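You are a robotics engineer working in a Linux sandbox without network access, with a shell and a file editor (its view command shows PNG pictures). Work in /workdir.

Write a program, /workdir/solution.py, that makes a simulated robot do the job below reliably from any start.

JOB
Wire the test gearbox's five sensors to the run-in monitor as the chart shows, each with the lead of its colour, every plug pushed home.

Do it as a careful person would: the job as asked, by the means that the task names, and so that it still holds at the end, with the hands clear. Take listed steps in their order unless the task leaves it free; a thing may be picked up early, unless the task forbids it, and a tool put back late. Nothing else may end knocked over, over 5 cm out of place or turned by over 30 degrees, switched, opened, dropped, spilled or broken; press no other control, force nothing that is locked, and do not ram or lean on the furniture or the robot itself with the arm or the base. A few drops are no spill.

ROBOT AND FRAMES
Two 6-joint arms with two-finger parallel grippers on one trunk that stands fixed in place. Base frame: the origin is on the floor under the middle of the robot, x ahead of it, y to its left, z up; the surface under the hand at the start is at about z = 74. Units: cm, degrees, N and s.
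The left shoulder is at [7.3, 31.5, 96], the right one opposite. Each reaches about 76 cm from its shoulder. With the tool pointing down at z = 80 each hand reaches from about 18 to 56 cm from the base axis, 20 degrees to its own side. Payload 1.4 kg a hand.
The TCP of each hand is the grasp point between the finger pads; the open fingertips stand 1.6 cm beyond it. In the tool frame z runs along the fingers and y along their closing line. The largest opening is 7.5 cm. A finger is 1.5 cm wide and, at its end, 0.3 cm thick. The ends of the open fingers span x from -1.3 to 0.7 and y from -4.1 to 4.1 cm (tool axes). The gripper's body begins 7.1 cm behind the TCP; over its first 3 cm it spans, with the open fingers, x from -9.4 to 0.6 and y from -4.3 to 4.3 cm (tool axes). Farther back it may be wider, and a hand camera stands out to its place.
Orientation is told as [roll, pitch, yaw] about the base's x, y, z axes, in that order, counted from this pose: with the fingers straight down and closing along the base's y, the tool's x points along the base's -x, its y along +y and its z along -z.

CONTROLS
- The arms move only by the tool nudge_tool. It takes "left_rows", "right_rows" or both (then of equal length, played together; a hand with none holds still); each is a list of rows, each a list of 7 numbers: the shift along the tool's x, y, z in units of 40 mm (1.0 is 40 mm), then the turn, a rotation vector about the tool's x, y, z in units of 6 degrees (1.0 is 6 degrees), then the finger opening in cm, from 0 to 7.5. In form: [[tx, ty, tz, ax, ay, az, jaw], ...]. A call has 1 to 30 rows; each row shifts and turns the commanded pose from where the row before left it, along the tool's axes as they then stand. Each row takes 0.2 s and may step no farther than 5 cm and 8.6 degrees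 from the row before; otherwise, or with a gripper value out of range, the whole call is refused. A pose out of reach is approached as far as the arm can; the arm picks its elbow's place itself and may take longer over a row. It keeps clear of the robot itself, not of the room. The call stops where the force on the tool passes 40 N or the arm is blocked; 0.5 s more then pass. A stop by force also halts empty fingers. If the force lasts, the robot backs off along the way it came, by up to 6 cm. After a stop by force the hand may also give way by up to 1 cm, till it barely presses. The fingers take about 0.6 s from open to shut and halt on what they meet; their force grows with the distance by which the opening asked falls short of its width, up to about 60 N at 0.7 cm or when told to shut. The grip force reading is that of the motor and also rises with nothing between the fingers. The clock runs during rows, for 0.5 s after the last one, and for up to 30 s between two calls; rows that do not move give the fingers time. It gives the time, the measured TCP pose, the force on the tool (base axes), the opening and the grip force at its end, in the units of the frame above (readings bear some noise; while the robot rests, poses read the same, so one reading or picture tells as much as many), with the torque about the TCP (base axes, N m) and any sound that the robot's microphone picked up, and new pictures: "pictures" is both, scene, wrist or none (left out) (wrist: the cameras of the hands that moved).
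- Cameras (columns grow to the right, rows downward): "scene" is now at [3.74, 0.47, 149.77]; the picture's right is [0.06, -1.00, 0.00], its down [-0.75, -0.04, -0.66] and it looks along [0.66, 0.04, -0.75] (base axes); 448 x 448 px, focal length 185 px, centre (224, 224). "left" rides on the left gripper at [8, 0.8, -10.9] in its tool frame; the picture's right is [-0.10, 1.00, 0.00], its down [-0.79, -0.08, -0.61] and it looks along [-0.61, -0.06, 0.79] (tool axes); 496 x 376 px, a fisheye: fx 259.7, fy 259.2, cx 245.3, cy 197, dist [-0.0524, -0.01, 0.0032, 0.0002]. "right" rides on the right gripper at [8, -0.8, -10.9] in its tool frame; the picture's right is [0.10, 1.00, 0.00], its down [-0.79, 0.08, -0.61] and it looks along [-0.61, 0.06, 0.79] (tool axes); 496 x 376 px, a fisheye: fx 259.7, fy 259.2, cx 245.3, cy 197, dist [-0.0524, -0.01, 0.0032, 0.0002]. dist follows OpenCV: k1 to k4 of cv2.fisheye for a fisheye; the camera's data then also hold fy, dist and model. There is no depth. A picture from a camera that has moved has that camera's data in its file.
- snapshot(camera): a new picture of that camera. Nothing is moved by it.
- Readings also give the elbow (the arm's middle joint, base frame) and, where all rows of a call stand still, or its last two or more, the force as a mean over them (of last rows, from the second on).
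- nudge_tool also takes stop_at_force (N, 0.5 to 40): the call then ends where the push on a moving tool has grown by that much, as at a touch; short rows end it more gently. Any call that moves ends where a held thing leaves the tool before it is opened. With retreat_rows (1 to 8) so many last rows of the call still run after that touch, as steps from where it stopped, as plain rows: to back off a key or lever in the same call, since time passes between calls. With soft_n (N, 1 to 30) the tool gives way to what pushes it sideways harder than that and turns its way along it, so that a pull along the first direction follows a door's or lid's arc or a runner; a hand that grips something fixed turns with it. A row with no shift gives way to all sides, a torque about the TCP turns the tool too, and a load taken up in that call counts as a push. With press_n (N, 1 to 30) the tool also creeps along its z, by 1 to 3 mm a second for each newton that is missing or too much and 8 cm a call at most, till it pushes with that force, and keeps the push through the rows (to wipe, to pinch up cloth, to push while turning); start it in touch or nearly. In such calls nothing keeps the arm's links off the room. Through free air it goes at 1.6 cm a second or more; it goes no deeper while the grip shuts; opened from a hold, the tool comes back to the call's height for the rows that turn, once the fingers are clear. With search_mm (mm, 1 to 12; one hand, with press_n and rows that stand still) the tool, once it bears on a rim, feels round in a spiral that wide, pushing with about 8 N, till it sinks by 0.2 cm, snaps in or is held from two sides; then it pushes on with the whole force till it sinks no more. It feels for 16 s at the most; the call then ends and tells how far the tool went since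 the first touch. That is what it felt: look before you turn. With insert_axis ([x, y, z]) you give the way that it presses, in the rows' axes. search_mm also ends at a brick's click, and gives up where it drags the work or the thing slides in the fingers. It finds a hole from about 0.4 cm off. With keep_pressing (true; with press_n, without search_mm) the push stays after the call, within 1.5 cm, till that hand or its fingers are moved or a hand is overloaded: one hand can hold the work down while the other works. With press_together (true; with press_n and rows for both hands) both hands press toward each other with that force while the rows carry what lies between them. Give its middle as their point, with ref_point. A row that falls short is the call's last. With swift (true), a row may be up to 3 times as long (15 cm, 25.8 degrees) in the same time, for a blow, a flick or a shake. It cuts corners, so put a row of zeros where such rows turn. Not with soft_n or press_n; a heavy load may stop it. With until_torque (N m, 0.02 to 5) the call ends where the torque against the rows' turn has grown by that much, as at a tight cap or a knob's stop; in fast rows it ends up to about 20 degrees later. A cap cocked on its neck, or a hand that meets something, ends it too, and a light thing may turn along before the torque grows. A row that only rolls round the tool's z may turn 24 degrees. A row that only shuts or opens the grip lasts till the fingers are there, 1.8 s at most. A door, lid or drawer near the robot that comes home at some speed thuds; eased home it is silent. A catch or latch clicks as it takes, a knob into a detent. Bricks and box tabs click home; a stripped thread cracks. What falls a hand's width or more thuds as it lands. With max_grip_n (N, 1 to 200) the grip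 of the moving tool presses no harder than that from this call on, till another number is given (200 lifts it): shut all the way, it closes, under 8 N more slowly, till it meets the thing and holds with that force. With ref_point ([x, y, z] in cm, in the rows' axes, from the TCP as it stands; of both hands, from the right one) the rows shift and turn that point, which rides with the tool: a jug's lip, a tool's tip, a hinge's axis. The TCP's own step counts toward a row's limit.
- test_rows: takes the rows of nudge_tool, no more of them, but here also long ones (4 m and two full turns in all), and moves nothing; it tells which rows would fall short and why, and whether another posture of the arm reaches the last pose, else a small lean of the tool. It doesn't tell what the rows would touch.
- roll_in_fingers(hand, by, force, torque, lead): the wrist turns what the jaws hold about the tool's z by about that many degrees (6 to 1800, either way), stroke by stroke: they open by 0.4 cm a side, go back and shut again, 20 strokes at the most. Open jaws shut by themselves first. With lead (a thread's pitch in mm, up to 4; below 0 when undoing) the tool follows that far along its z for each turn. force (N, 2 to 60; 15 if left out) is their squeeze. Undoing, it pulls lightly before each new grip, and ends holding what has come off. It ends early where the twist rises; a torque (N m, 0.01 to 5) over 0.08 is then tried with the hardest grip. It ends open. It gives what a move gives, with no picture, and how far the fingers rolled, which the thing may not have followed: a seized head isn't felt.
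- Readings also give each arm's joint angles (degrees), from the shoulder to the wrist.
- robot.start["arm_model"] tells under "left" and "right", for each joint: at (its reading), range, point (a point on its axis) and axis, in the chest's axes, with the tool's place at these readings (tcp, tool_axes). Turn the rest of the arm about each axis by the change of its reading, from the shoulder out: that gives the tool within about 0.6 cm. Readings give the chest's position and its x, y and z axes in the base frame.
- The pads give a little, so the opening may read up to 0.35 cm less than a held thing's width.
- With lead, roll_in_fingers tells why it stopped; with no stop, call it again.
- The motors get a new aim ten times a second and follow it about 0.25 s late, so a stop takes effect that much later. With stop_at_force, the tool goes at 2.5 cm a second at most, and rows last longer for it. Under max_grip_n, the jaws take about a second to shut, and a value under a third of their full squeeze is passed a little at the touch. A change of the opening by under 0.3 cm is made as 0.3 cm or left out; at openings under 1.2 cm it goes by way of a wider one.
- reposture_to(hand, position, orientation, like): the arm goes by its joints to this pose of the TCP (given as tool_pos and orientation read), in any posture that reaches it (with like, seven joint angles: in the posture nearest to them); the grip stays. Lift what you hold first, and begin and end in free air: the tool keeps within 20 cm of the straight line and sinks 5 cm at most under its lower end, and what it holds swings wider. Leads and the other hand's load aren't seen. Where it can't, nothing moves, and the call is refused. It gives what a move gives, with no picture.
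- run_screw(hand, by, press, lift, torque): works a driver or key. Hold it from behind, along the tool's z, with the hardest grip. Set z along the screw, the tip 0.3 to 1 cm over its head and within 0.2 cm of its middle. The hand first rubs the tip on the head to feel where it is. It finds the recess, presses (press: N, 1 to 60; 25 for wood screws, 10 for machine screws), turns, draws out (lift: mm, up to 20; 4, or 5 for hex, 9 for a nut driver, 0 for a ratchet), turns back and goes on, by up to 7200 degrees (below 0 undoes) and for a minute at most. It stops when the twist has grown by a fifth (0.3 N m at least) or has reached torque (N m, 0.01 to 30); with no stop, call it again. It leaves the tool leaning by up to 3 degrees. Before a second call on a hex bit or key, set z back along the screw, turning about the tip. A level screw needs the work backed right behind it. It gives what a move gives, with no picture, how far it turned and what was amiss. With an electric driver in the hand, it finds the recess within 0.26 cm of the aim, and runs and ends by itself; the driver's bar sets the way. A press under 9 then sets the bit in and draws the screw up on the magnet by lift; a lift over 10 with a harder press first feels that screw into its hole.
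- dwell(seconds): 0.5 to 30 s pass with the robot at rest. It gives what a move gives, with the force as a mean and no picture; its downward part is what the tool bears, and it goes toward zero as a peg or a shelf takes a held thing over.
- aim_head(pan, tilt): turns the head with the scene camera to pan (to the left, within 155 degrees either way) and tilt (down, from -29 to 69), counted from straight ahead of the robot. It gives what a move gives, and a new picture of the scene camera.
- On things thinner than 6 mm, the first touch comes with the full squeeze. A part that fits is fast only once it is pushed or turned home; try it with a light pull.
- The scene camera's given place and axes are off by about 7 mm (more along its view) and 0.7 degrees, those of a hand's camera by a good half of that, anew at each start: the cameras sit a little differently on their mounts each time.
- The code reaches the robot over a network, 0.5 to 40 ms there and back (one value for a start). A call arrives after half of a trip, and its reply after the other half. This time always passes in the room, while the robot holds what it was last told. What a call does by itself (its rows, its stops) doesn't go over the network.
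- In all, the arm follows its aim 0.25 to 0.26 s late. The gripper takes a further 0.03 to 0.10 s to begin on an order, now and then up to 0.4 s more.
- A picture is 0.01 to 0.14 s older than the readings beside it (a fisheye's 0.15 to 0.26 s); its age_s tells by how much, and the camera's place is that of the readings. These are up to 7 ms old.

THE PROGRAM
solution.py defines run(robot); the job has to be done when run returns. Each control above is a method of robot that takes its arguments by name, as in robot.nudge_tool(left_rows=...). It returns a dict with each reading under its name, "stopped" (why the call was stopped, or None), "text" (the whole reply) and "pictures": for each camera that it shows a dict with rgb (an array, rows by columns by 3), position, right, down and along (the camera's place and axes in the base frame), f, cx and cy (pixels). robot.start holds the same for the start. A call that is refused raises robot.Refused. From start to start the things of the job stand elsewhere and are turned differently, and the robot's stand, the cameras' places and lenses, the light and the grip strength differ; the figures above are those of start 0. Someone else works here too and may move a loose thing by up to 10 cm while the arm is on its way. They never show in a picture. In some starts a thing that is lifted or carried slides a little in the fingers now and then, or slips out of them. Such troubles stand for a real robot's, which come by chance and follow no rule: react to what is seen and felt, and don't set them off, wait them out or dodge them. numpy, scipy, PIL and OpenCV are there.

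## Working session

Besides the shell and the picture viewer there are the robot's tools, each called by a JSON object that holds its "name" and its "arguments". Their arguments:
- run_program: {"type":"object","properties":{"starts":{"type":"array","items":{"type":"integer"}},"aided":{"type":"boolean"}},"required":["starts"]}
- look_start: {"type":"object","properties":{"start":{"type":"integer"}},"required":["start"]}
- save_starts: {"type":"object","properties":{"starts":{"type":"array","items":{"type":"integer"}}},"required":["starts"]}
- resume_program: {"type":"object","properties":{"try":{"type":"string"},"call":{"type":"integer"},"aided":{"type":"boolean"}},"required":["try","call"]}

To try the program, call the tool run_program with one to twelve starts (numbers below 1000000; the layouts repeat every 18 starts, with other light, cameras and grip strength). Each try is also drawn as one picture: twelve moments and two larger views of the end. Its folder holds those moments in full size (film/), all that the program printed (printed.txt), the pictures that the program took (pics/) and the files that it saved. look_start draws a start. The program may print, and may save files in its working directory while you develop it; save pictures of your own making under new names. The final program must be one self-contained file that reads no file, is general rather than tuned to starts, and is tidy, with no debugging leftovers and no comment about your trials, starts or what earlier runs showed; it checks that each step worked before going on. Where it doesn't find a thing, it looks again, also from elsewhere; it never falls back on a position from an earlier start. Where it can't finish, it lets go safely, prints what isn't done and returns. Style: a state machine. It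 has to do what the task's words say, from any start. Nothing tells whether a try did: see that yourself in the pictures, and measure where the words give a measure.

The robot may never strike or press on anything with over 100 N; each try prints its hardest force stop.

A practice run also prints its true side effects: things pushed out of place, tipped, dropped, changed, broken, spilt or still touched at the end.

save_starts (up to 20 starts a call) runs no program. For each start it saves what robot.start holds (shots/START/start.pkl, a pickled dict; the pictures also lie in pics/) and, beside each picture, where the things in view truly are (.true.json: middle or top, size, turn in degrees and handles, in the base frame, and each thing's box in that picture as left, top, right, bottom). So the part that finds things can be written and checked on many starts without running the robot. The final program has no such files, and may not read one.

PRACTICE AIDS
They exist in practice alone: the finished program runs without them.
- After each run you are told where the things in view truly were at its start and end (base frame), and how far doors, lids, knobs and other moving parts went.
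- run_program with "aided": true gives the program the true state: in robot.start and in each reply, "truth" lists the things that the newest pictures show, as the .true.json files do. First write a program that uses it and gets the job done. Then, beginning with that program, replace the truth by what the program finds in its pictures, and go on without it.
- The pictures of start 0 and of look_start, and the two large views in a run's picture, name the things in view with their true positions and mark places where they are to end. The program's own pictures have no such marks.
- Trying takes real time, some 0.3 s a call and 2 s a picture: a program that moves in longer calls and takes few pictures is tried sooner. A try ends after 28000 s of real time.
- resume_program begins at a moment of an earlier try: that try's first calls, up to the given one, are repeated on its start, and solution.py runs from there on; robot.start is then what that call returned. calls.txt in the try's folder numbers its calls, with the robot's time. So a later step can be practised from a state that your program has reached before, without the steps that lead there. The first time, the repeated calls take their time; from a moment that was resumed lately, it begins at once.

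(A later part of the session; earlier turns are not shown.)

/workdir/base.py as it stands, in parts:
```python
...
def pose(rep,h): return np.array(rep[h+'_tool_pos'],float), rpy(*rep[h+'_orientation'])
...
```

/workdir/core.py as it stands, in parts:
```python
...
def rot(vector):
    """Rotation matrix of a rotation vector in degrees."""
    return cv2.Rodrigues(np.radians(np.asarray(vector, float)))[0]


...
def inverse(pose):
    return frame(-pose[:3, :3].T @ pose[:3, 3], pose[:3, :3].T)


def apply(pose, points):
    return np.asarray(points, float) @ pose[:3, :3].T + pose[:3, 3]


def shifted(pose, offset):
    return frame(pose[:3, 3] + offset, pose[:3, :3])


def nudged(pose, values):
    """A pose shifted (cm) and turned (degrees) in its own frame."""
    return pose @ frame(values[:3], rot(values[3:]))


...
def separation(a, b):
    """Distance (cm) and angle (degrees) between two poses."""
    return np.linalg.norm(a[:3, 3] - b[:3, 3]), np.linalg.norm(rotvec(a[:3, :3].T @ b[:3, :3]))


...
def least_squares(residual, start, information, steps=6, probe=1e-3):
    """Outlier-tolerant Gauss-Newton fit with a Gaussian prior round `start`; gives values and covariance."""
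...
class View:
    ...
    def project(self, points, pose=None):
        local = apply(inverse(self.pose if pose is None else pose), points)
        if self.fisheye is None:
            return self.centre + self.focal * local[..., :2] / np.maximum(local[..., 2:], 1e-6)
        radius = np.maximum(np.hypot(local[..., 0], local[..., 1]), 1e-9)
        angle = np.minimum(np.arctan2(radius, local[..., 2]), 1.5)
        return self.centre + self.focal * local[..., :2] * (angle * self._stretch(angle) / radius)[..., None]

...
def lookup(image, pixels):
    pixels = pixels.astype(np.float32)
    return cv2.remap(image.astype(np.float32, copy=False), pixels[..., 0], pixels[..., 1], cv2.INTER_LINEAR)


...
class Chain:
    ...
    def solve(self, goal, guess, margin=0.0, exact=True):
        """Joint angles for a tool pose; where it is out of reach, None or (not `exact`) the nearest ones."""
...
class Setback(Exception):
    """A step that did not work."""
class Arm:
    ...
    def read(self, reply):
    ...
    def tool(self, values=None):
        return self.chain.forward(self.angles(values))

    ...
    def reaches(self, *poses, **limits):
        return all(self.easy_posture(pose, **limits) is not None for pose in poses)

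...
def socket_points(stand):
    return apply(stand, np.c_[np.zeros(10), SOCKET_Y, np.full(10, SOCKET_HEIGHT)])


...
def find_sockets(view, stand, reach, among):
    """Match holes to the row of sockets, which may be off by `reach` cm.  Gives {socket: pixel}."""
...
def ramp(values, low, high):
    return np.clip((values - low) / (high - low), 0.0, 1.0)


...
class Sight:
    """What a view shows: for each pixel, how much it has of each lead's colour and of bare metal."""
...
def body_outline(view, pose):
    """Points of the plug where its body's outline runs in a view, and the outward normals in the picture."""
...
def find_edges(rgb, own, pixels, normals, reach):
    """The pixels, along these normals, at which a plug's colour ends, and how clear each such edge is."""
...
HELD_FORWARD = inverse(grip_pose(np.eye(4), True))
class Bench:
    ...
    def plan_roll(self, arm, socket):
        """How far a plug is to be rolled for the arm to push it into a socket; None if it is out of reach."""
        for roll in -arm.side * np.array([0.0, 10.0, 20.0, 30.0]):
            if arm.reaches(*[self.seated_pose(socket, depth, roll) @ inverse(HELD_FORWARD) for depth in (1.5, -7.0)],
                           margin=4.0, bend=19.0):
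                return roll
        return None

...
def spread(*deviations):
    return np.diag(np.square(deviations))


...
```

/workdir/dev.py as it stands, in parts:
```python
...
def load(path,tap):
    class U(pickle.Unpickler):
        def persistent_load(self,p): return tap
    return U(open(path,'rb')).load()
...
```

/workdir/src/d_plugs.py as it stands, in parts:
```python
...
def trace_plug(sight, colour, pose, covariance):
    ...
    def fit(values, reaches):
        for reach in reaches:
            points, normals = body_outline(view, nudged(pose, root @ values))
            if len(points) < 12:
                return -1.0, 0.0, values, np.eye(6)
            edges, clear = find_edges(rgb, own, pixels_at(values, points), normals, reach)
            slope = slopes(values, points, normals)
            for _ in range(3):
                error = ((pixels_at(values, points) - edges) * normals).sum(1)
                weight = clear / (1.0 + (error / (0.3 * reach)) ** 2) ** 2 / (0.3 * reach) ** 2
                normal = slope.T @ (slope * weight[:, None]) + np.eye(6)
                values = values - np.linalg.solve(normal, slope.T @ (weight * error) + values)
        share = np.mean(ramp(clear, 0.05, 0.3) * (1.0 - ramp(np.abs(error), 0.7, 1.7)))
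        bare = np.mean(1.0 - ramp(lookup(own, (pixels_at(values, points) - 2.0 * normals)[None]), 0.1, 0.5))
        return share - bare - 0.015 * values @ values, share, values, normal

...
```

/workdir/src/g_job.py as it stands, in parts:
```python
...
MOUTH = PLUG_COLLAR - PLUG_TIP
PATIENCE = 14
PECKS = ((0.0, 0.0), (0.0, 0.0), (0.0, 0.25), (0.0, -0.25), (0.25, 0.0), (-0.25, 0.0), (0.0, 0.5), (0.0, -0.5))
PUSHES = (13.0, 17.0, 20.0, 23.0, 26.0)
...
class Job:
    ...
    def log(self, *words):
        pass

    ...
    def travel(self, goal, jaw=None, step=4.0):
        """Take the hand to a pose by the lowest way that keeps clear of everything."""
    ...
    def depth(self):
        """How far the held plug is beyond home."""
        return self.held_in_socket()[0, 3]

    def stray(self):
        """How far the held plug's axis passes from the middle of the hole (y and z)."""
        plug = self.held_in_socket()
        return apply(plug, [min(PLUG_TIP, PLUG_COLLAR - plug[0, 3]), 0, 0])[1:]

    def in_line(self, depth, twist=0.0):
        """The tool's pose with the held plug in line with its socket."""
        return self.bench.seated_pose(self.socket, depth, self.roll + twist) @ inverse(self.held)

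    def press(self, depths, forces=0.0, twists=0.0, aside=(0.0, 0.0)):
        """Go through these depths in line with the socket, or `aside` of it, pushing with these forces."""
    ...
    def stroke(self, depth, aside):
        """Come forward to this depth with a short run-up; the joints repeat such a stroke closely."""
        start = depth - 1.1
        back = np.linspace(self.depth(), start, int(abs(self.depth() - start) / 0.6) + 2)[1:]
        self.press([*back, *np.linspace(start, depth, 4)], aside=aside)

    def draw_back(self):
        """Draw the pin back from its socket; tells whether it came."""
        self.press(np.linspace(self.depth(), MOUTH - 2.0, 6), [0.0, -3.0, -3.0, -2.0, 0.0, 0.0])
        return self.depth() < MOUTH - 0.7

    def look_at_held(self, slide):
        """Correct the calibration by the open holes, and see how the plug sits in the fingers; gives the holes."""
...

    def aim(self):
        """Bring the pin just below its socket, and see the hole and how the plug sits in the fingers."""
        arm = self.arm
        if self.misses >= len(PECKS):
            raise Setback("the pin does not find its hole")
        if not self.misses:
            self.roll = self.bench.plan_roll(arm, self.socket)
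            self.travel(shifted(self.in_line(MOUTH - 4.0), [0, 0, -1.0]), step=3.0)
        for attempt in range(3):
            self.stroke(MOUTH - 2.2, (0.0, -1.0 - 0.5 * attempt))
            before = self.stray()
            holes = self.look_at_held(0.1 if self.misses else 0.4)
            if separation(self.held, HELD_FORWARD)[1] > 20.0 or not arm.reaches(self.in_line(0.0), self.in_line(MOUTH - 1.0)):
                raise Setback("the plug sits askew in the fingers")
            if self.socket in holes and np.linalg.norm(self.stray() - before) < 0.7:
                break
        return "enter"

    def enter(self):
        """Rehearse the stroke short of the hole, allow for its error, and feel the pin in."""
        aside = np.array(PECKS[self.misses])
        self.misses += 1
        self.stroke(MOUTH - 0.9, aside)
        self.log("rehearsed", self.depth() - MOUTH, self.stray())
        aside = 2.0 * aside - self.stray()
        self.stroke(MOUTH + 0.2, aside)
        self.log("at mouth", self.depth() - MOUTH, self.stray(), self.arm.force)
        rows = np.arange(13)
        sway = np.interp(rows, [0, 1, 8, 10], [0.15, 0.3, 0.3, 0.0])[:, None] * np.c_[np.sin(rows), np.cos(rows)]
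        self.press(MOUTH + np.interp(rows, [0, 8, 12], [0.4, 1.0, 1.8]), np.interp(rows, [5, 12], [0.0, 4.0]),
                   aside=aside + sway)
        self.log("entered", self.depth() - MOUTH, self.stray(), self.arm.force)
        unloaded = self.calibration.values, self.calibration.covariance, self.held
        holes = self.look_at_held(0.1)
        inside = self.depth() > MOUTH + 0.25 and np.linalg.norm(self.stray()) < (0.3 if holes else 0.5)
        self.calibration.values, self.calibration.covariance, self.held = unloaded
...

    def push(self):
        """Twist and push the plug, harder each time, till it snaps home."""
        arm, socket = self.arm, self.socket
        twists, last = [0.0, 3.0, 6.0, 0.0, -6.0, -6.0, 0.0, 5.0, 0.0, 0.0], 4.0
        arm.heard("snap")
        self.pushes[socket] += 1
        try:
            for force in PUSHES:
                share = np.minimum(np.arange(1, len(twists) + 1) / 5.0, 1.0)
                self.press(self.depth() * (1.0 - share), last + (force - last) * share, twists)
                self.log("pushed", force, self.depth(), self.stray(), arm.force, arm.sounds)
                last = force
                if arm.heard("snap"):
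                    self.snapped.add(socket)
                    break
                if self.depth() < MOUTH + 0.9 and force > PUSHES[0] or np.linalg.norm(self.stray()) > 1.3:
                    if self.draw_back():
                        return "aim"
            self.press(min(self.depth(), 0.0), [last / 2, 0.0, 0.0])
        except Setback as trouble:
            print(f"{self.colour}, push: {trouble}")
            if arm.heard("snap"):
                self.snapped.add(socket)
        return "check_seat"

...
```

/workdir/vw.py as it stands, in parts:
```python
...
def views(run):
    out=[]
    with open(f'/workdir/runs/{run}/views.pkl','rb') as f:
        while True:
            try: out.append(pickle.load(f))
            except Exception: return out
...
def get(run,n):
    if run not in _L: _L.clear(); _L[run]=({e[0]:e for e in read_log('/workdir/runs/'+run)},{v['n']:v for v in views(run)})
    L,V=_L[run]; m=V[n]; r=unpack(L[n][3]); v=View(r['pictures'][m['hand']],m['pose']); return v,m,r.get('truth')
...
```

```bash
cd /workdir && cat src/e_bench.py; cat exp/drive.py; cat exp/e18.py; cat solution.py; cat ev1.py
```

```text
# ---------------------------------------------------------------- what lies where, and where the hand fits

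GRIP_TILT = 45.0
FETCH_TILT = 5.0
YAW_RANGE = 100.0
LEAD_SPAN = 53.0


def grip_pose(plug, forward, mismatch=0.0, tilt=GRIP_TILT):
    """The tool's pose on a lying plug, with the pin away from the hand (forward) or toward it."""
    droop = np.clip(-np.degrees(np.arcsin(plug[2, 0])), -8.0, 14.0) if forward else 0.0
    place = level_pose(plug[:3, 3], heading_of(plug) + mismatch + (0.0 if forward else 180.0))
    offset = [0.0, 0, 1.15] if tilt < GRIP_TILT else [-1.0 if forward else -0.2, 0, 1.0]
    return nudged(place, [0, 0, 0, 0, droop, 0]) @ tool_pose(offset, tilt)


def between_fingers(tool, plug):
    """A plug's pose in the tool frame once the fingers have squared it."""
    local = inverse(tool) @ plug
    axis = local[:3, 0] * [1, 0, 1] / np.hypot(local[0, 0], local[2, 0])
    return frame(local[:3, 3] * [1, 0, 1], np.c_[axis, [0, 1, 0], np.cross(axis, [0, 1, 0])])


def hover_pose(grip):
    return shifted(grip, [0, 0, 7.0])


def watching(pose, distance):
    """The tool's pose, with the same axes, whose camera has this pose's place in clear view below the fingers."""
    return pose @ frame(-(np.array([8.0, 0, -10.9]) + distance * rot([0, -17.0, 0])[:, 2]))


def hang_pose(arm, place, forward, lower=0.0):
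    """The tool's pose when the far plug of the lead that it holds dangles over `place`, or `lower` cm below that."""
    height = (70.0 if forward else 63.0) - lower
    tilt = np.interp(height, [25.0, 45.0, 63.0, 71.0], [45.0, 68.0, 100.0, 118.0])
    offset = rot([0, 0, arm.bearing(place)]) @ [1.5 if forward else -6.0, 0, 0]
    return arm.facing([place[0] + offset[0], place[1] + offset[1], BENCH_Z + height], tilt)


HELD_FORWARD = inverse(grip_pose(np.eye(4), True))


class Bench:
    """The loose plugs as last seen, the filled sockets, and a map of the leads on the bench."""

    CELL = 0.5

    def __init__(self, calibration):
        self.calibration = calibration
        self.loose = {colour: [] for colour in COLOURS}
        self.filled = {}
        width, height = ((BENCH_HIGH - BENCH_LOW) / self.CELL).astype(int)
        self.cells = grid([*BENCH_LOW, 0.4], [self.CELL, 0, 0], [0, self.CELL, 0], width, height)
        self.leads = {colour: np.zeros((height, width), np.float32) for colour in COLOURS}

    @property
    def stand(self):
        return self.calibration.stand()

    def local(self, point):
        return apply(inverse(self.stand), point)

    def empty_sockets(self):
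        return [socket for socket in range(10) if socket not in self.filled]

    def seated_pose(self, socket, depth=0.0, roll=0.0):
        """A plug in line with a socket, `depth` cm beyond home."""
        return self.stand @ frame([depth - PLUG_COLLAR, SOCKET_Y[socket], SOCKET_HEIGHT], rot([roll, 0, 0]))

    def solids(self):
        plugs = [box_points([-4.5, SOCKET_Y[socket] - 0.9, 4.1], [0, SOCKET_Y[socket] + 0.9, 5.9])
                 for socket in self.filled]
        return [MONITOR, SENSOR_ROW, GEARBOX, *plugs]

    def clearance(self, arm, angles):
        """The distance of the hand and the wrist's motors from the nearest solid thing."""
        tool, joints, _ = arm.chain.linkage(angles)
        points = self.local(np.vstack([joints[3:5], apply(tool, HAND_POINTS)]))
        radii = np.r_[5.0, 7.5, np.zeros(len(HAND_POINTS))]
        return min((box_distance(box, points) - radii).min() for box in [WALL, *self.solids()])

    def room(self, arm, pose, bend=17.0):
        """The clearance at a tool pose; below zero also where it is out of reach."""
        angles = arm.easy_posture(pose, bend=bend)
        return -1.0 if angles is None else self.clearance(arm, angles)

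    def note(self, sight, colours):
        """Take in what a view shows of the leads; gives the loose plugs of these colours that it shows."""
        for box in self.solids():
            sight.hide(apply(self.stand, box))
        points = apply(self.stand, self.cells)
        rays = points - sight.view.pose[:3, 3]
        distance = np.linalg.norm(rays, axis=-1)
        near = (distance < 42.0) & (-rays[..., 2] > 0.45 * distance)
        for colour in COLOURS:
            own, shown = sight.from_above(points, colour)
            self.leads[colour] = np.where(near & (shown > 0.8), own, self.leads[colour])
        return {colour: [pose for fit, _, pose in sight.plugs(colour, self.stand) if fit > 0.58][:2]
                for colour in colours}

    def clutter(self, colour, pose, along, across):
        """The area (square cm) of other leads within a soft-edged patch round a pose."""
        others = sum(self.leads[other] for other in COLOURS if other != colour)
        local = apply(inverse(pose) @ self.stand, self.cells[others > 0.05])
        weight = np.exp(-(local[:, 0] / along) ** 4 - (local[:, 1] / across) ** 2)
        return (weight * others[others > 0.05]).sum() * self.CELL ** 2

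    def plan_grip(self, arm, plug, forward, most=24.0, bend=17.0, tilt=GRIP_TILT):
        """How far the tool is to be turned against a plug to take it; None if it cannot be taken so."""
        for mismatch in sorted(np.arange(-most, most + 1, 6.0), key=abs):
            grip = grip_pose(plug, forward, mismatch, tilt)
            turn = wrap(heading_of(grip) + 180.0 - arm.bearing(grip[:3, 3]))
            if abs(turn) <= YAW_RANGE and all(self.room(arm, pose, bend) > 0.3 for pose in (grip, hover_pose(grip))):
                return mismatch
        return None

    def plan_roll(self, arm, socket):
        """How far a plug is to be rolled for the arm to push it into a socket; None if it is out of reach."""
        for roll in -arm.side * np.array([0.0, 10.0, 20.0, 30.0]):
            if arm.reaches(*[self.seated_pose(socket, depth, roll) @ inverse(HELD_FORWARD) for depth in (1.5, -7.0)],
                           margin=4.0, bend=19.0):
                return roll
        return None

    def spots(self, colour):
        """Places for a loose plug whose lead runs along the stand's front, each with a cost for what is in the way."""
        others = [plug[:3, 3] + along * plug[:3, 0] for other in COLOURS if other != colour
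                  for plug in self.loose[other] for along in (0.0, 2.5)] + [np.zeros(3)]
        for x, y, way in itertools.product((-12.5, -10.0, -7.0, -3.0, 1.0, 5.0), np.arange(-48.0, 57.0, 2.0), (1.0, -1.0)):
            beside = y > 44.0 + max(x, 0.0) if way > 0 else y < -34.0 - max(x, 0.0)
            if x > -10.0 and not beside:
                continue
            spot = self.stand @ level_pose([x, y, PLUG_HALF[2]], np.degrees(np.arctan2(22.0 * way, x + 13.0)))
            cost = 0.15 * self.clutter(colour, spot @ frame([-1.0, 0, 0]), 7.0, 4.5)
            cost += 0.8 * np.exp(-np.sum((apply(inverse(spot), others) / [6.5, 4.5, 9.0]) ** 2, axis=1)).sum()
            cost += 0.3 * (x < -11.0) + max(0.0, spot[1, 3] - 53.0, -45.0 - spot[1, 3]) / 3.0
            cost += sum(3.0 * np.exp(-((way * (y - SOCKET_Y[socket]) + 5.0) / 13.0) ** 4) for socket in self.filled)
            yield cost, spot, way

    def slack(self, spot, way, y):
        """The lead that is left over between a spot and a place before the stand; below zero where there is none."""
        x, spot_y = self.local(spot[:3, 3])[:2]
        span = way * (spot_y - y)
        return LEAD_SPAN - span - 0.4 * max(0.0, x + 6.0) if span > 10.0 else -1.0

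    @staticmethod
    def swing_cost(taker, plug, slack):
        """The more slack its lead has, the more a plug may swing out of the range in which it can be taken."""
        spare = YAW_RANGE + 8.0 - abs(wrap(heading_of(plug) - taker.bearing(plug[:3, 3])))
        return 2.0 * ((14.0 + 2.0 * slack) / max(spare, 1.0)) ** 2

    def plan_laying(self, colour, carrier, errands):
        """Where to lay a dangling plug.

        Each errand names an arm that could take it from there, and the socket that the carrier goes on
        to, or None.  Gives the cost, the plug's pose and the socket; None if there is no such place.
        """
        options = []
        for (cost, spot, way), (taker, socket) in itertools.product(self.spots(colour), errands):
            if socket is not None:
                slack = self.slack(spot, way, SOCKET_Y[socket])
            else:
                end = self.local([0, carrier.side * (-16.0 if way == carrier.side else 46.0), 0])[1]
                slack = max(0.0, self.slack(spot, way, end)) if way * (self.local(spot[:3, 3])[1] - end) > 10.0 else -1.0
            if slack >= 0.0:
                options.append((cost + self.swing_cost(taker, spot, slack), spot, socket, taker))
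        for cost, spot, socket, taker in sorted(options, key=lambda option: option[0])[:200]:
            if (carrier.reaches(hang_pose(carrier, apply(spot, [4.0, 0, 0]), socket is not None))
                    and all(self.plan_grip(taker, shifted(spot, offset), True, 6.0, 50.0) is not None
                            for offset in ([2.0, 0, 0], 5.0 * spot[:3, 0]))):
                return cost, spot, socket
        return None

    def plan_placing(self, colour, carrier, forward, takers, socket):
        """Where to set down by hand the free plug of a lead that is seated in `socket`; None if there is no place."""
        options = []
        for cost, spot, way in self.spots(colour):
            slack = self.slack(spot, way, SOCKET_Y[socket])
            for turn, taker in itertools.product(np.arange(-45.0, 46.0, 7.5) if slack >= 0.0 else [], takers):
                plug = spot @ frame(axes=rot([0, 0, turn]))
                if abs(wrap(heading_of(plug) + 180.0 * (not forward) - carrier.bearing(plug[:3, 3]))) < YAW_RANGE:
                    swing = self.swing_cost(taker, spot, slack) + self.swing_cost(taker, plug, slack)
                    options.append((cost + (turn / 45.0) ** 2 + swing / 2.0, plug, taker))
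        for _, plug, taker in sorted(options, key=lambda option: option[0])[:300]:
            if (self.plan_grip(carrier, plug, forward, 0.0) is not None
                    and self.plan_grip(taker, plug, True, 12.0, 40.0) is not None):
                return plug
        return None
from core import *
import core
from dev import *
def fmt(o):
    if isinstance(o,np.ndarray) and o.shape==(4,4): return f'<{o[0,3]:.1f},{o[1,3]:.1f},{o[2,3]:.2f},{heading_of(o):.0f}>'
    if isinstance(o,dict): return '{'+' '.join(f'{k}:{fmt(v)}' for k,v in o.items() if not(isinstance(v,list) and not v))+'}'
    if isinstance(o,(list,tuple)): return '['+','.join(fmt(v) for v in o)+']'
    if isinstance(o,(float,np.floating)): return f'{o:.2f}'
    return str(o)
FILM=os.path.exists('/workdir/FILM')
LOG=[None,None,None]
def log(self,*w):
    r=self.robot; s=f'{r.n} '+' '.join(fmt(x) for x in w)
    if FILM and w[0] in('laid','set down'): r.snapshot(camera='scene')
    if r.truth and self.colour and w[0] in ('laid','set down','seat','held','low','hung'):
        s+='  T '+' '.join(f"{t['centre']}/{t['yaw']-90:.0f}/{t.get('tilt')}" for t in plugs(r,self.colour))
    print(s,file=LOG[0],flush=True)
Job.log=log
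look=Arm.look
def spy(self):
    v=look(self); j=LOG[2]
    try: stand=j.bench.stand
    except Exception: stand=None
    pickle.dump(dict(n=self.robot.n,hand=self.hand,pose=v.pose,tool=self.tool(),stand=stand,state=j.state,colour=j.colour,filled=dict(j.bench.filled),held=getattr(j,'held',None),socket=j.socket,caller=sys._getframe(1).f_code.co_name),LOG[1]); LOG[1].flush()
    return v
Arm.look=spy
def drive(robot,ck=None,until=None,limit=1500,setup=None):
    import builtins,traceback
    cv2.setNumThreads(1)
    LOG[0]=open('dev.txt','w'); LOG[1]=open('views.pkl','wb')
    def both(*a,**k):
        builtins.print(r.n,*[str(x)[:110] for x in a],**k); builtins.print(r.n,'!!',*a,file=LOG[0],flush=True)
    core.print=both
    if ck: r=Tap(robot,int(os.path.basename(ck)[:4])); job=load('/workdir/runs/'+ck,r)
    else: r=Tap(robot); job=Job(r)
    LOG[2]=job
    if setup: setup(job)
    t0=time.time()
    while job.state and not (until and until(job)) and r.n<limit and not os.path.exists('/workdir/STOP'):
        for a in job.arms: a.reply={k:v for k,v in a.reply.items() if k not in('pictures','truth')}
        save(r,job,job.state)
        try: job.step()
        except Exception:
            both(traceback.format_exc()[-100:]); builtins.print(traceback.format_exc(),file=LOG[0],flush=True); break
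    both('END',job.state,len(job.bench.filled),job.efforts,r.n,'calls',int(time.time()-t0),'s',int(time.process_time()),'cpu')
from core import *
import core
from drive import *
def run(robot):
    def setup(job):
        arm=job.arm; b=job.bench
        for a in job.arms: a.team=job.arms; a.sounds=''
        job.tilt=45.; job.pushes=dict.fromkeys(range(10),0); job.snapped=set(); job.inspected=set()
        def P(*w): job.log(*w)
        for socket in (7,3,9,5):
            job.socket=socket; job.misses=0
            for target in ((0,0),(.35,0),(-.35,0),(0,.35),(0,-.35),(0,0)):
                core.PECKS=[target]*9
                job.aim(); nxt=job.enter()
                P('TRY',socket,target,nxt,plugs(job.robot,'yellow')[0]['centre'],plugs(job.robot,'yellow')[-1]['centre'])
                for f in (6,12,18,24):
                    if job.depth()<MOUTH-0.7: break
                    job.press(np.linspace(job.depth(),MOUTH-2,10),np.interp(np.arange(10),[0,2,4,7],[-2,-f,-f,0]),[0,3,0,-3,0,3,0,0,0,0])
                    P('out',f,job.depth()-MOUTH,arm.force)
        job.state=None
    drive(robot,ck='024_start0/ck/0135_enter.pkl',setup=setup)
import sys
sys.path[:0]=['/workdir','/workdir/exp']
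from e18 import run
import sys; sys.path[:0]=['/workdir','/tmp']
from vw import *
import core, core_old
rng=np.random.default_rng(0); R=[]
for run in ('029_start0','024_start0','024_start1','024_start2'):
    V=[v for v in views(run) if v['caller']=='look_at_held']
    if run[:3]=='029': V=V[::2]
    for m in V:
        v,m,t=get(run,m['n'])
        # refine the camera pose by the holes
        found=find_sockets(v,m['stand'],1.0,[s for s in range(10) if s not in m['filled']])
        if len(found)<2: continue
        P=socket_points(m['stand'])[list(found)]; px=np.array(list(found.values()))
        x,_=least_squares(lambda x:(v.project(P,nudged(m['pose'],x))-px).ravel()/.3,np.zeros(6),np.linalg.inv(spread(.3,.3,.3,.5,.5,.5)))
        v.pose=nudged(m['pose'],x); tool=v.pose@inverse(m['pose'])@m['tool']
        prior=tool@m['held']
        T=[q for q in t if q['name']==m['colour']+' plug']
        if not T: continue
        q=min(T,key=lambda q:np.linalg.norm(np.array(q['centre'])-prior[:3,3]))
        if np.linalg.norm(np.array(q['centre'])-prior[:3,3])>4: continue
        tip=q['centre'][2]+4.6*np.sin(np.radians(q['tilt']-90))
        # a prior that is right up to noise
        pitch=np.degrees(np.arcsin(prior[2,0])); good=nudged(prior,[0,0,0,0,pitch-(q['tilt']-90),0]); good[2,3]=q['centre'][2]
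        s=Sight(v); row=[]
        noisy=nudged(good,rng.normal(size=6)*[.15,.02,.1,0,2,0])
        for mod in (core_old,core):
            p,_,share=mod.trace_plug(s,m['colour'],noisy,spread(0.4,0.06,0.3,0.7,7.0,0.7))
            row+=[apply(p,[4.6,0,0])[2]-tip,share]
        R.append(row)
        if max(abs(row[0]),abs(row[2]))>.2: print(run,m['n'],m['colour'],np.round(row,2),q['tilt'])
R=np.array(R); print(len(R),R.mean(0),np.median(np.abs(R),0),R.std(0))
```

```bash
cd /workdir && python - <<'E'
import re
s=open('src/g_job.py').read()
s=s.replace("""PECKS = ((0.0, 0.0), (0.0, 0.0), (0.0, 0.25), (0.0, -0.25), (0.25, 0.0), (-0.25, 0.0), (0.0, 0.5), (0.0, -0.5))""",
"""PECKS = ((0.0, 0.4), (0.0, 0.4), (0.25, 0.4), (-0.25, 0.4), (0.0, 0.8), (0.0, 0.0), (0.5, 0.4), (-0.5, 0.4))""")
old=s[s.index("    def aim(self):"):s.index("    def push(self):")]
new='''    def aim(self):
        """Bring the pin just below its socket, and see the hole and how the plug sits in the fingers."""
        arm = self.arm
        if self.misses >= len(PECKS):
            raise Setback("the pin does not find its hole")
        if not self.misses:
            self.roll = self.bench.plan_roll(arm, self.socket)
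            self.travel(shifted(self.in_line(MOUTH - 4.0), [0, 0, -1.0]), step=3.0)
        for below in (1.0, 1.3, 1.7):
            self.rehearse(MOUTH - 2.2, MOUTH - 2.2, -below * rot([self.roll, 0, 0])[1:, 2])
            before = self.stray()
            holes = self.look_at_held(0.1 if self.misses else 0.4)
            if separation(self.held, HELD_FORWARD)[1] > 20.0 or not arm.reaches(self.in_line(0.0), self.in_line(MOUTH - 1.0)):
                raise Setback("the plug sits askew in the fingers")
            if self.socket in holes and np.linalg.norm(self.stray() - before) < 0.7:
                break
        return "enter"

    def enter(self):
        """Set the pin on the face just above the hole; pressed on, it slides down and in."""
        aside = self.rehearse(MOUTH - 0.9, MOUTH + 0.2, np.array(PECKS[self.misses]))
        self.misses += 1
        self.log("at mouth", self.depth() - MOUTH, self.stray(), self.arm.force)
        rows = np.arange(15)
        zigzag = np.outer(0.2 * np.sin(1.5 * rows) * (rows < 9), [1.0, 0.0])
        self.press(MOUTH + np.interp(rows, [0, 9, 14], [0.3, 1.3, 1.8]), np.interp(rows, [9, 14], [0.0, 4.0]),
                   aside=np.outer(np.interp(rows, [9, 14], [1.0, 0.0]), aside) + zigzag)
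        self.log("entered", self.depth() - MOUTH, self.stray(), self.arm.force)
        unloaded = self.calibration.values, self.calibration.covariance, self.held
        holes = self.look_at_held(0.1)
        inside = self.depth() > MOUTH - 0.25 and np.linalg.norm(self.stray()) < (0.3 if holes else 0.45)
        self.calibration.values, self.calibration.covariance, self.held = unloaded
        return "push" if inside or not self.draw_back() else "aim"

'''
s=s.replace(old,new)
s=s.replace('''    def draw_back(self):
''','''    def rehearse(self, short, depth, target):
        """Try a stroke in free air, then make it with its error allowed for; gives the offset that this took."""
        self.stroke(short, target)
        self.log("rehearsed", self.depth() - MOUTH, self.stray())
        aside = 2.0 * target - self.stray()
        self.stroke(depth, aside)
        return aside

    def draw_back(self):
''')
open('src/g_job.py','w').write(s)
E
./build.sh; cat build.sh; cat vw.py | head -40
```

```text
#!/bin/bash
cd /workdir; cat src/[a-z]_*.py > core.py
import sys; sys.path[:0]=['/workdir']
from core import *
from dev import *
def views(run):
    out=[]
    with open(f'/workdir/runs/{run}/views.pkl','rb') as f:
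        while True:
            try: out.append(pickle.load(f))
            except Exception: return out
_L={}
def get(run,n):
    if run not in _L: _L.clear(); _L[run]=({e[0]:e for e in read_log('/workdir/runs/'+run)},{v['n']:v for v in views(run)})
    L,V=_L[run]; m=V[n]; r=unpack(L[n][3]); v=View(r['pictures'][m['hand']],m['pose']); return v,m,r.get('truth')
def full(run,n,gamma=.8,flip=True):
    v,m,t=get(run,n); im=(255*(v.rgb/255.)**gamma).astype(np.uint8)
    im=np.ascontiguousarray(im[::-1,::-1,::-1] if flip else im[:,:,::-1]); cv2.putText(im,f"{run} {n} {m['hand']} {m['colour']}",(3,14),0,.5,(0,255,255)); return im
if __name__=='__main__':
    from plot import sheet
    ims=[]
    for a in sys.argv[1:]:
        if '_' in a: run=a
        else: ims.append(full(run,int(a)))
    sheet(ims,3)
```

```bash
cd /workdir && cat > ev2.py <<'E'
import sys; sys.path[:0]=['/workdir','/tmp']
from vw import *
import core, pickle, os
def cases():
    if os.path.exists('/tmp/ev2.pkl'): return pickle.load(open('/tmp/ev2.pkl','rb'))
    C=[]
    for run in ('029_start0','024_start0','024_start1','024_start2'):
        V=[v for v in views(run) if v['caller']=='look_at_held']
        if run[:3]=='029': V=V[::2]
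        for m in V:
            v,m,t=get(run,m['n'])
            found=find_sockets(v,m['stand'],1.0,[s for s in range(10) if s not in m['filled']])
            if len(found)<2: continue
            P=socket_points(m['stand'])[list(found)]; px=np.array(list(found.values()))
            x,_=least_squares(lambda x:(v.project(P,nudged(m['pose'],x))-px).ravel()/.3,np.zeros(6),np.linalg.inv(spread(.3,.3,.3,.5,.5,.5)))
            v.pose=nudged(m['pose'],x); tool=v.pose@inverse(m['pose'])@m['tool']
            prior=tool@m['held']
            T=[q for q in t if q['name']==m['colour']+' plug']
            if not T: continue
            q=min(T,key=lambda q:np.linalg.norm(np.array(q['centre'])-prior[:3,3]))
            if np.linalg.norm(np.array(q['centre'])-prior[:3,3])>4: continue
            tip=q['centre'][2]+4.6*np.sin(np.radians(q['tilt']-90))
            pitch=np.degrees(np.arcsin(prior[2,0])); good=nudged(prior,[0,0,0,0,pitch-(q['tilt']-90),0]); good[2,3]=q['centre'][2]
            C.append((run,m['n'],m['colour'],v,good,tip))
    pickle.dump(C,open('/tmp/ev2.pkl','wb')); return C
def trace(sight, colour, pose, covariance):
    view, root = sight.view, np.linalg.cholesky(covariance)
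    rgb, own = view.rgb.astype(np.float32), sight.own(colour, pose)
    def pixels_at(values, points):
        return view.project(apply(nudged(pose, root @ values), points))
    def slopes(values, points, normals):
        here = pixels_at(values, points)
        return np.array([((pixels_at(values + 1e-3 * e, points) - here) * normals).sum(1) for e in np.eye(6)]).T * 1e3
    def fit(values, reaches):
        for reach in reaches:
            points, normals = body_outline(view, nudged(pose, root @ values))
            if len(points) < 12: return None
            edges, clear = find_edges(rgb, own, pixels_at(values, points), normals, reach)
            slope = slopes(values, points, normals)
            for _ in range(3):
                error = ((pixels_at(values, points) - edges) * normals).sum(1)
                weight = clear / (1.0 + (error / (0.3 * reach)) ** 2) ** 2 / (0.3 * reach) ** 2
                normal = slope.T @ (slope * weight[:, None]) + np.eye(6)
                values = values - np.linalg.solve(normal, slope.T @ (weight * error) + values)
        good=ramp(clear, 0.05, 0.3) * (1.0 - ramp(np.abs(error), 0.7, 1.7))
        px=pixels_at(values, points)
        ins=np.array([lookup(own,(px-d*normals)[None])[0] for d in (2.,3.5,5.,-2.,-3.5,-5)])
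        return dict(good=good,ins=ins,prior=values@values,pose=nudged(pose,root@values),normals=normals)
    points, normals = body_outline(view, pose)
    ways = np.linalg.svd(slopes(np.zeros(6), points, normals), full_matrices=False)[2]
    starts = [np.zeros(6), *ways[:2], *-ways[:2], 2.0 * ways[0], -2.0 * ways[0]]
    return [fit(start, (8.0, 6.0, 4.0, 2.5, 2.5)) for start in starts] + [fit(np.zeros(6), (3.0, 2.5, 2.5))]+[fit(k*ways[1], (8.0, 6.0, 4.0, 2.5, 2.5)) for k in(2,-2)]
if __name__=='__main__':
    rng=np.random.default_rng(0); out=[]
    for run,n,colour,v,good,tip in cases():
        s=Sight(v)
        for k in range(2):
            noisy=nudged(good,rng.normal(size=6)*[.2,.02,.12,0,3,0])
            out.append((run,n,colour,tip,[r for r in trace(s,colour,noisy,spread(0.4,0.06,0.3,0.7,7.0,0.7))]))
    pickle.dump(out,open('/tmp/ev2o.pkl','wb'))
E
time python ev2.py; cat > ev3.py <<'E'
import sys; sys.path[:0]=['/workdir']
from core import *
import pickle
O=pickle.load(open('/tmp/ev2o.pkl','rb'))
def ev(name,score,n=8,show=False):
    E=[]
    for run,k,colour,tip,R in O:
        R=[r for r in R[:n] if r]; r=max(R,key=score); e=apply(r['pose'],[4.6,0,0])[2]-tip; E.append(e)
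        if show and abs(e)>.3: print(run,k,colour,round(e,2),round(r['good'].mean(),2),np.round([apply(q['pose'],[4.6,0,0])[2]-tip for q in R],2))
    E=np.array(E); print(name,len(E),'mean %.3f med %.3f std %.3f'%(E.mean(),np.median(abs(E)),E.std()),(abs(E)>.3).sum(),(abs(E)>.5).sum())
def sc(w,p=0.015,d=0,rel=False,wo=0):
    def f(r):
        lvl=max(np.percentile(r['ins'][:3],75),.1) if rel else 1
        bare=np.mean(1-ramp(r['ins'][d]/lvl,.1,.5)); out=np.mean(ramp(r['ins'][4]/lvl,.5,.9))
        return r['good'].mean()-w*bare-wo*out-p*r['prior']
    return f
for w in (0,.3,.5,1):
  for rel in (False,True):
    for p in (.015,.03):
      for wo in (0,.5): ev(f'w{w} rel{rel} p{p} wo{wo}',sc(w,p,0,rel,wo))
ev('x',sc(.5,.03,0,True),10,True)
E
python ev3.py
```

```text
w0 relFalse p0.015 wo0 206 mean 0.022 med 0.099 std 0.242 31 15
w0 relFalse p0.015 wo0.5 206 mean 0.036 med 0.107 std 0.255 36 18
w0 relFalse p0.03 wo0 206 mean 0.011 med 0.098 std 0.243 29 16
w0 relFalse p0.03 wo0.5 206 mean 0.041 med 0.107 std 0.252 36 17
w0 relTrue p0.015 wo0 206 mean 0.022 med 0.099 std 0.242 31 15
w0 relTrue p0.015 wo0.5 206 mean 0.036 med 0.107 std 0.255 36 18
w0 relTrue p0.03 wo0 206 mean 0.011 med 0.098 std 0.243 29 16
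w0 relTrue p0.03 wo0.5 206 mean 0.041 med 0.107 std 0.252 36 17
w0.3 relFalse p0.015 wo0 206 mean 0.010 med 0.098 std 0.233 25 15
w0.3 relFalse p0.015 wo0.5 206 mean 0.031 med 0.100 std 0.250 35 17
w0.3 relFalse p0.03 wo0 206 mean 0.006 med 0.097 std 0.238 26 16
w0.3 relFalse p0.03 wo0.5 206 mean 0.035 med 0.101 std 0.246 34 16
w0.3 relTrue p0.015 wo0 206 mean 0.010 med 0.098 std 0.233 25 15
w0.3 relTrue p0.015 wo0.5 206 mean 0.031 med 0.100 std 0.250 35 17
w0.3 relTrue p0.03 wo0 206 mean 0.006 med 0.097 std 0.238 26 16
w0.3 relTrue p0.03 wo0.5 206 mean 0.035 med 0.101 std 0.246 34 16
w0.5 relFalse p0.015 wo0 206 mean 0.006 med 0.098 std 0.231 24 15
w0.5 relFalse p0.015 wo0.5 206 mean 0.025 med 0.099 std 0.246 32 17
w0.5 relFalse p0.03 wo0 206 mean 0.005 med 0.098 std 0.238 26 16
w0.5 relFalse p0.03 wo0.5 206 mean 0.022 med 0.098 std 0.237 28 15
w0.5 relTrue p0.015 wo0 206 mean 0.006 med 0.098 std 0.231 24 15
w0.5 relTrue p0.015 wo0.5 206 mean 0.025 med 0.099 std 0.246 32 17
w0.5 relTrue p0.03 wo0 206 mean 0.005 med 0.098 std 0.238 26 16
w0.5 relTrue p0.03 wo0.5 206 mean 0.022 med 0.098 std 0.237 28 15
w1 relFalse p0.015 wo0 206 mean -0.002 med 0.099 std 0.246 25 16
w1 relFalse p0.015 wo0.5 206 mean 0.007 med 0.099 std 0.233 24 15
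w1 relFalse p0.03 wo0 206 mean -0.001 med 0.098 std 0.237 25 16
w1 relFalse p0.03 wo0.5 206 mean 0.012 med 0.098 std 0.230 24 14
w1 relTrue p0.015 wo0 206 mean -0.002 med 0.099 std 0.246 25 16
w1 relTrue p0.015 wo0.5 206 mean 0.007 med 0.099 std 0.233 24 15
w1 relTrue p0.03 wo0 206 mean -0.001 med 0.098 std 0.237 25 16
w1 relTrue p0.03 wo0.5 206 mean 0.012 med 0.098 std 0.230 24 14
029_start0 231 yellow 0.39 0.75 [ 0.39 -0.11  0.39  0.67  0.39 -0.11  0.67  0.39 -0.11  0.39]
024_start0 331 white 0.79 0.78 [0.81 0.47 0.79 0.81 0.81 0.23 0.82 0.59 0.63 0.81]
024_start0 331 white 0.89 0.83 [0.8  0.7  0.8  0.8  0.8  0.49 0.89 0.79 0.77 0.8 ]
024_start0 335 white 0.68 0.73 [ 0.02 -0.83  0.02  0.67  0.02 -0.73  0.68  0.05  0.02  0.68]
024_start0 335 white 0.72 0.75 [0.72 0.73 0.73 0.73 0.72 0.73 0.72 0.72 0.73 0.72]
024_start0 495 white 0.38 0.79 [0.38 0.38 0.38 0.38 0.38 0.38 0.38 0.38 0.38 0.38]
024_start0 495 white 0.38 0.79 [ 0.38  0.38  0.38  0.38  0.38 -0.04  0.38  0.38  0.38  0.38]
024_start0 646 green -0.37 0.6 [-0.35 -0.35 -0.35 -0.35 -0.35 -0.35  0.05 -0.37 -0.35 -0.35]
024_start0 646 green -0.31 0.6 [-0.31 -0.31 -0.31 -0.31 -0.31 -0.31  0.56 -0.03 -0.31 -0.31]
024_start0 760 green -0.66 0.91 [-0.66 -0.66 -0.66 -0.66 -0.66 -0.66 -0.53 -0.08 -0.66 -0.66]
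024_start0 760 green -0.7 0.89 [-0.7  -0.7  -0.69 -0.72 -0.7  -0.7  -0.28 -0.08 -0.7  -0.7 ]
024_start0 764 green -0.44 0.88 [-0.44 -0.44 -0.44 -0.44 -0.44 -0.44  0.1   0.1  -0.44 -0.44]
024_start1 170 yellow -0.34 0.9 [-0.34 -0.34 -0.34 -0.34 -0.34 -0.34 -0.12 -0.18 -0.34 -0.34]
024_start1 170 yellow -0.35 0.9 [-0.35 -0.35 -0.35 -0.35 -0.35 -0.35 -0.35 -0.35 -0.35 -0.35]
024_start1 223 yellow -0.69 0.56 [-0.69 -0.66 -0.68 -0.68 -0.68 -0.38 -0.68 -0.68 -0.68 -0.69]
024_start1 223 yellow -0.69 0.56 [-0.69 -0.69 -0.69 -0.69 -0.69 -0.39 -0.69 -0.07 -0.69 -0.69]
024_start1 233 yellow -0.69 0.54 [-0.69 -0.69 -0.69 -0.69 -0.69 -0.66 -0.69 -0.36 -0.69 -0.69]
024_start1 233 yellow -0.64 0.55 [-0.64 -0.64 -0.64 -0.03 -0.64 -0.46  0.08  0.25 -0.64 -0.64]
024_start1 237 yellow -0.6 0.56 [ 0.28  0.28  0.28  0.28  0.28  0.28 -0.6   0.22  0.29  0.28]
024_start1 237 yellow -0.61 0.58 [ 0.08  0.26 -0.35 -0.61 -0.17  0.26 -0.61 -0.24 -0.61 -0.18]
024_start1 245 yellow -0.61 0.56 [-0.5   0.14 -0.61 -0.52 -0.33  0.15 -0.57 -0.6  -0.61 -0.24]
024_start1 245 yellow -0.64 0.56 [-0.64 -0.64 -0.65 -0.64 -0.65 -0.64 -0.64 -0.1  -0.64 -0.64]
024_start1 249 yellow -0.4 0.53 [-0.39 -0.09 -0.4  -0.41 -0.33  0.15 -0.4   0.3  -0.4  -0.35]
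024_start1 255 yellow -0.35 0.52 [ 0.15  0.19 -0.22  0.12  0.22  0.2   0.12  0.09 -0.35  0.2 ]
024_start1 419 white -0.39 0.95 [-0.53 -0.52 -0.53 -0.53 -0.53 -0.39 -0.53 -0.53 -0.53 -0.53]
024_start1 419 white -0.56 0.87 [-0.56 -0.55 -0.55 -0.73 -0.56 -0.56  0.02 -0.16 -0.56 -0.56]
024_start1 728 red -0.72 0.47 [-0.16  0.14 -0.34 -0.61  0.14  0.14 -0.72 -0.54 -0.66  0.14]
x 206 mean 0.001 med 0.098 std 0.239 27 16
real	0m19.876s
user	0m19.235s
sys	0m0.747s
```

```bash
cd /workdir && sed -i 's/return share - bare - 0.015/return share - 0.5 * bare - 0.015/' src/d_plugs.py && ./build.sh && sed -i 's/core.PECKS=\[target\]\*9/core.PECKS=[(target[0],target[1]+.4)]*9/' exp/e18.py && python -c "import core"
```

```text
(no output)
```

{"name": "resume_program", "arguments": {"try": "024_start0", "call": 135, "aided": true}}

```text
start 0: the program ran to its end; ended at 670 s after 251 calls; force stops 0; side effects: rig yellow lead a is still touched; picture: runs/030_start0/film.png
truly, at the start (base frame, cm): yellow lead middle [55.6, -32.2, 74.3]; yellow plug middle [37.6, -28.8, 74.7], turned -81.0 degrees; yellow plug middle [38.4, -33.5, 74.7], turned -81.0 degrees; red lead middle [65.4, 47.9, 74.3]; red plug middle [47.8, 51.6, 74.7], turned -94.0 degrees; red plug middle [47.4, 46.8, 74.7], turned -94.0 degrees; blue lead middle [52.2, -49.5, 74.3]; blue plug middle [35.9, -41.8, 74.7], turned -108.0 degrees; blue plug middle [34.4, -46.4, 74.7], turned -108.0 degrees; green lead middle [52.2, 36.1, 74.3]; green plug middle [35.5, 40.1, 74.7], turned -109.0 degrees; green plug middle [33.9, 35.6, 74.7], turned -109.0 degrees; white lead middle [54.3, 56.7, 74.3]; white plug middle [36.5, 59.9, 74.7], turned -92.0 degrees; white plug middle [36.3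, 55.1, 74.7], turned -92.0 degrees
truly, at the end (base frame, cm): yellow lead middle [37.6, 10.1, 77.2]; yellow plug middle [43.3, -2.8, 78.8], turned -91.0 degrees; yellow plug middle [48.0, 27.8, 79.0], turned -90.0 degrees; red lead middle [65.4, 47.9, 74.3]; red plug middle [47.8, 51.6, 74.7], turned -94.0 degrees; red plug middle [47.4, 46.8, 74.7], turned -94.0 degrees; blue lead middle [52.2, -49.5, 74.3]; blue plug middle [35.9, -41.8, 74.7], turned -108.0 degrees; blue plug middle [34.4, -46.4, 74.7], turned -108.0 degrees; green lead middle [52.2, 36.1, 74.3]; white lead middle [54.3, 56.7, 74.3]; white plug middle [36.5, 59.9, 74.7], turned -92.0 degrees; white plug middle [36.3, 55.1, 74.7], turned -92.0 degrees
386 END None 1 {'yellow': 1, 'red': 0, 'blue': 0, 'green': 0, 'white': 0, None: 0} 386 calls 0 s 9 cpu
```

```bash
cd /workdir; grep -E "TRY|at mouth|entered|out " runs/030_start0/dev.txt | cut -c1-170
```

```text
142 at mouth -0.32 [-0.04  0.51] [-3.9  4.7  0.8]
143 entered 1.16 [0.17 0.16] [-10.    6.4   2.5]
145 TRY 7 [0,0] push [46.70,-13.40,79.00] [48.00,27.80,79.00]
146 out 6 1.24 [15.1 -8.5 -5.9]
147 out 12 -2.23 [ 2.4 -4.6 -1.2]
153 at mouth -0.31 [0.31 0.47] [-4.2  4.6  0.2]
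154 entered 1.12 [0.13 0.17] [-9.4  6.5  3.1]
156 TRY 7 [0.35,0] push [46.70,-13.40,79.00] [48.00,27.80,79.00]
157 out 6 -1.93 [ 2.4 -4.9 -1.3]
163 at mouth -0.31 [-0.16  0.25] [-4.   5.6 -0.6]
164 entered 1.44 [-0.02  0.14] [-8.   1.5  4.7]
166 TRY 7 [-0.35,0] push [46.80,-13.40,79.00] [48.00,27.80,79.00]
167 out 6 -1.90 [ 2.6 -4.7 -1. ]
173 at mouth -0.45 [-0.01  0.23] [-3.7  4.3  0.2]
174 entered 1.43 [-0.06  0.12] [-8.   5.2  2.5]
176 TRY 7 [0,0.35] push [46.80,-13.40,79.00] [48.00,27.80,79.00]
177 out 6 -1.90 [ 2.7 -4.6 -1.1]
183 at mouth 0.20 [-0.11  0.02] [-2.9  5.   0.6]
184 entered 1.43 [-0.01  0.12] [-9.7  6.6  2.4]
186 TRY 7 [0,-0.35] push [46.70,-13.40,79.00] [48.00,27.80,79.00]
187 out 6 -1.80 [ 1.7 -4.6 -1.3]
193 at mouth -0.21 [-0.18  0.1 ] [-2.3  4.8  1.1]
194 entered 1.37 [-0.04  0.12] [-6.1  1.2  3. ]
196 TRY 7 [0,0] push [46.80,-13.40,79.00] [48.00,27.80,79.00]
197 out 6 0.97 [14.2 -7.3 -5.2]
198 out 12 -2.05 [ 2.9 -4.6 -1.8]
205 at mouth -0.10 [-0.05  0.26] [-3.6  0.3  0.5]
206 entered 0.57 [0.07 0.24] [-18.9   2.5  11.2]
208 TRY 3 [0,0] push [46.00,11.60,79.20] [48.00,27.80,79.00]
209 out 6 -2.02 [ 3.4 -0.9 -1.6]
215 at mouth -0.18 [-0.01  0.27] [-2.9 -0.2  1. ]
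216 entered 0.56 [0.03 0.26] [-18.1   3.5  10.8]
218 TRY 3 [0.35,0] push [45.90,11.60,79.20] [48.00,27.80,79.00]
219 out 6 -2.07 [ 3.5 -1.2 -0.8]
225 at mouth -0.37 [-0.16  0.28] [-4.4  0.8  1.7]
226 entered -0.15 [-0.04  0.26] [-20.8   3.9  14.1]
229 TRY 3 [-0.35,0] aim [43.50,11.90,78.90] [48.00,27.80,79.00]
235 at mouth -0.52 [0.16 0.48] [-3.8  2.2  0.7]
236 entered 0.68 [-0.04  0.22] [-14.    3.5   7.8]
238 TRY 3 [0,0.35] push [46.10,11.60,79.10] [48.00,27.80,79.00]
239 out 6 -2.17 [ 2.7 -1.6 -1.4]
245 at mouth -0.54 [ 0.32 -0.29] [-4.8  0.7  1.9]
246 entered 0.33 [ 0.47 -1.44] [-4.4  0.7 -1.8]
249 TRY 3 [0,-0.35] aim [43.50,11.90,79.00] [48.00,27.80,79.00]
255 at mouth -0.56 [0.24 0.01] [-3.5  1.4  0.9]
256 entered 0.45 [ 0.53 -1.31] [-5.1  1.7 -2.2]
259 TRY 3 [0,0] aim [43.40,11.80,79.00] [48.00,27.80,79.00]
270 at mouth -0.09 [-0.09  0.19] [-4.1  6.7  0.5]
271 entered 1.54 [0.06 0.42] [-5.2 -1.1  0.2]
273 TRY 9 [0,0] push [46.80,-23.80,79.00] [48.00,27.80,79.00]
274 out 6 -2.46 [ 2.2 -6.4 -1.3]
280 at mouth -0.45 [0.02 0.28] [-4.   6.7  1.2]
281 entered 1.35 [0.07 0.23] [-8.4  4.7  2.3]
283 TRY 9 [0.35,0] push [46.70,-23.80,79.00] [48.00,27.80,79.00]
284 out 6 -2.41 [ 2.7 -4.8 -1.2]
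290 at mouth -0.36 [-0.52  0.03] [-4.7  7.7  0.7]
291 entered 0.07 [-0.7 -0.2] [-5.3 -4.7 -0.5]
294 TRY 9 [-0.35,0] aim [43.10,-23.70,78.30] [48.00,27.80,79.00]
300 at mouth -0.48 [-0.45  0.56] [-3.8  5.1  1.3]
301 entered -0.16 [-0.66 -0.16] [-9.3  2.6  3. ]
304 TRY 9 [0,0.35] aim [42.90,-23.70,78.40] [48.00,27.80,79.00]
310 at mouth 0.14 [-0.11  0.12] [-3.1  5.3  1.2]
311 entered 1.46 [0.07 0.38] [-4.1 -2.2 -0.9]
313 TRY 9 [0,-0.35] push [46.80,-23.80,79.00] [48.00,27.80,79.00]
314 out 6 -2.46 [ 3.1 -5.4 -2.1]
320 at mouth -0.24 [0.08 0.18] [-4.2  7.1  0.4]
321 entered 1.58 [0.15 0.14] [-9.6  7.5  2.5]
323 TRY 9 [0,0] push [46.80,-23.80,79.00] [48.00,27.80,79.00]
324 out 6 -2.55 [ 2.7 -6.1 -2. ]
331 at mouth -0.36 [0.07 0.07] [-4.4  3.3  0.5]
332 entered 1.36 [ 0.09 -0.  ] [-6.8  2.9  1.9]
334 TRY 5 [0,0] push [46.80,-3.00,79.00] [48.00,27.80,79.00]
335 out 6 -2.21 [ 1.9 -2.3 -0.8]
341 at mouth -0.53 [0.33 0.09] [-3.   3.3  1. ]
342 entered 1.33 [0.06 0.01] [-7.6  3.2  2.9]
344 TRY 5 [0.35,0] push [46.80,-3.00,79.00] [48.00,27.80,79.00]
345 out 6 0.93 [19.7 -4.9 -9.4]
346 out 12 -2.21 [ 2.2 -1.7 -1.2]
352 at mouth -0.50 [-0.25  0.43] [-4.3  3.2  0.8]
353 entered -0.29 [-0.39 -0.55] [-11.6   0.3   4. ]
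356 TRY 5 [-0.35,0] aim [43.50,-2.80,78.80] [48.00,27.80,79.00]
362 at mouth -0.55 [-0.21  0.44] [-4.1  2.8  1.4]
363 entered 1.35 [0.   0.07] [-9.   3.6  2.4]
365 TRY 5 [0,0.35] push [46.80,-3.00,79.00] [48.00,27.80,79.00]
366 out 6 -2.13 [ 2.8 -3.1 -1.7]
372 at mouth -0.00 [-0.11  0.12] [-2.5  2.8  0.6]
373 entered 1.36 [-0.01  0.14] [-8.1  3.8  2.2]
375 TRY 5 [0,-0.35] push [46.80,-3.00,79.00] [48.00,27.80,79.00]
376 out 6 -2.23 [ 3.  -1.7 -1.3]
382 at mouth -0.29 [-0.04  0.16] [-3.2  3.2  0.2]
383 entered 1.40 [0.05 0.11] [-8.8  2.5  1.7]
385 TRY 5 [0,0] push [46.80,-3.00,79.00] [48.00,27.80,79.00]
386 out 6 -2.22 [ 1.5 -1.9 -2.4]
```

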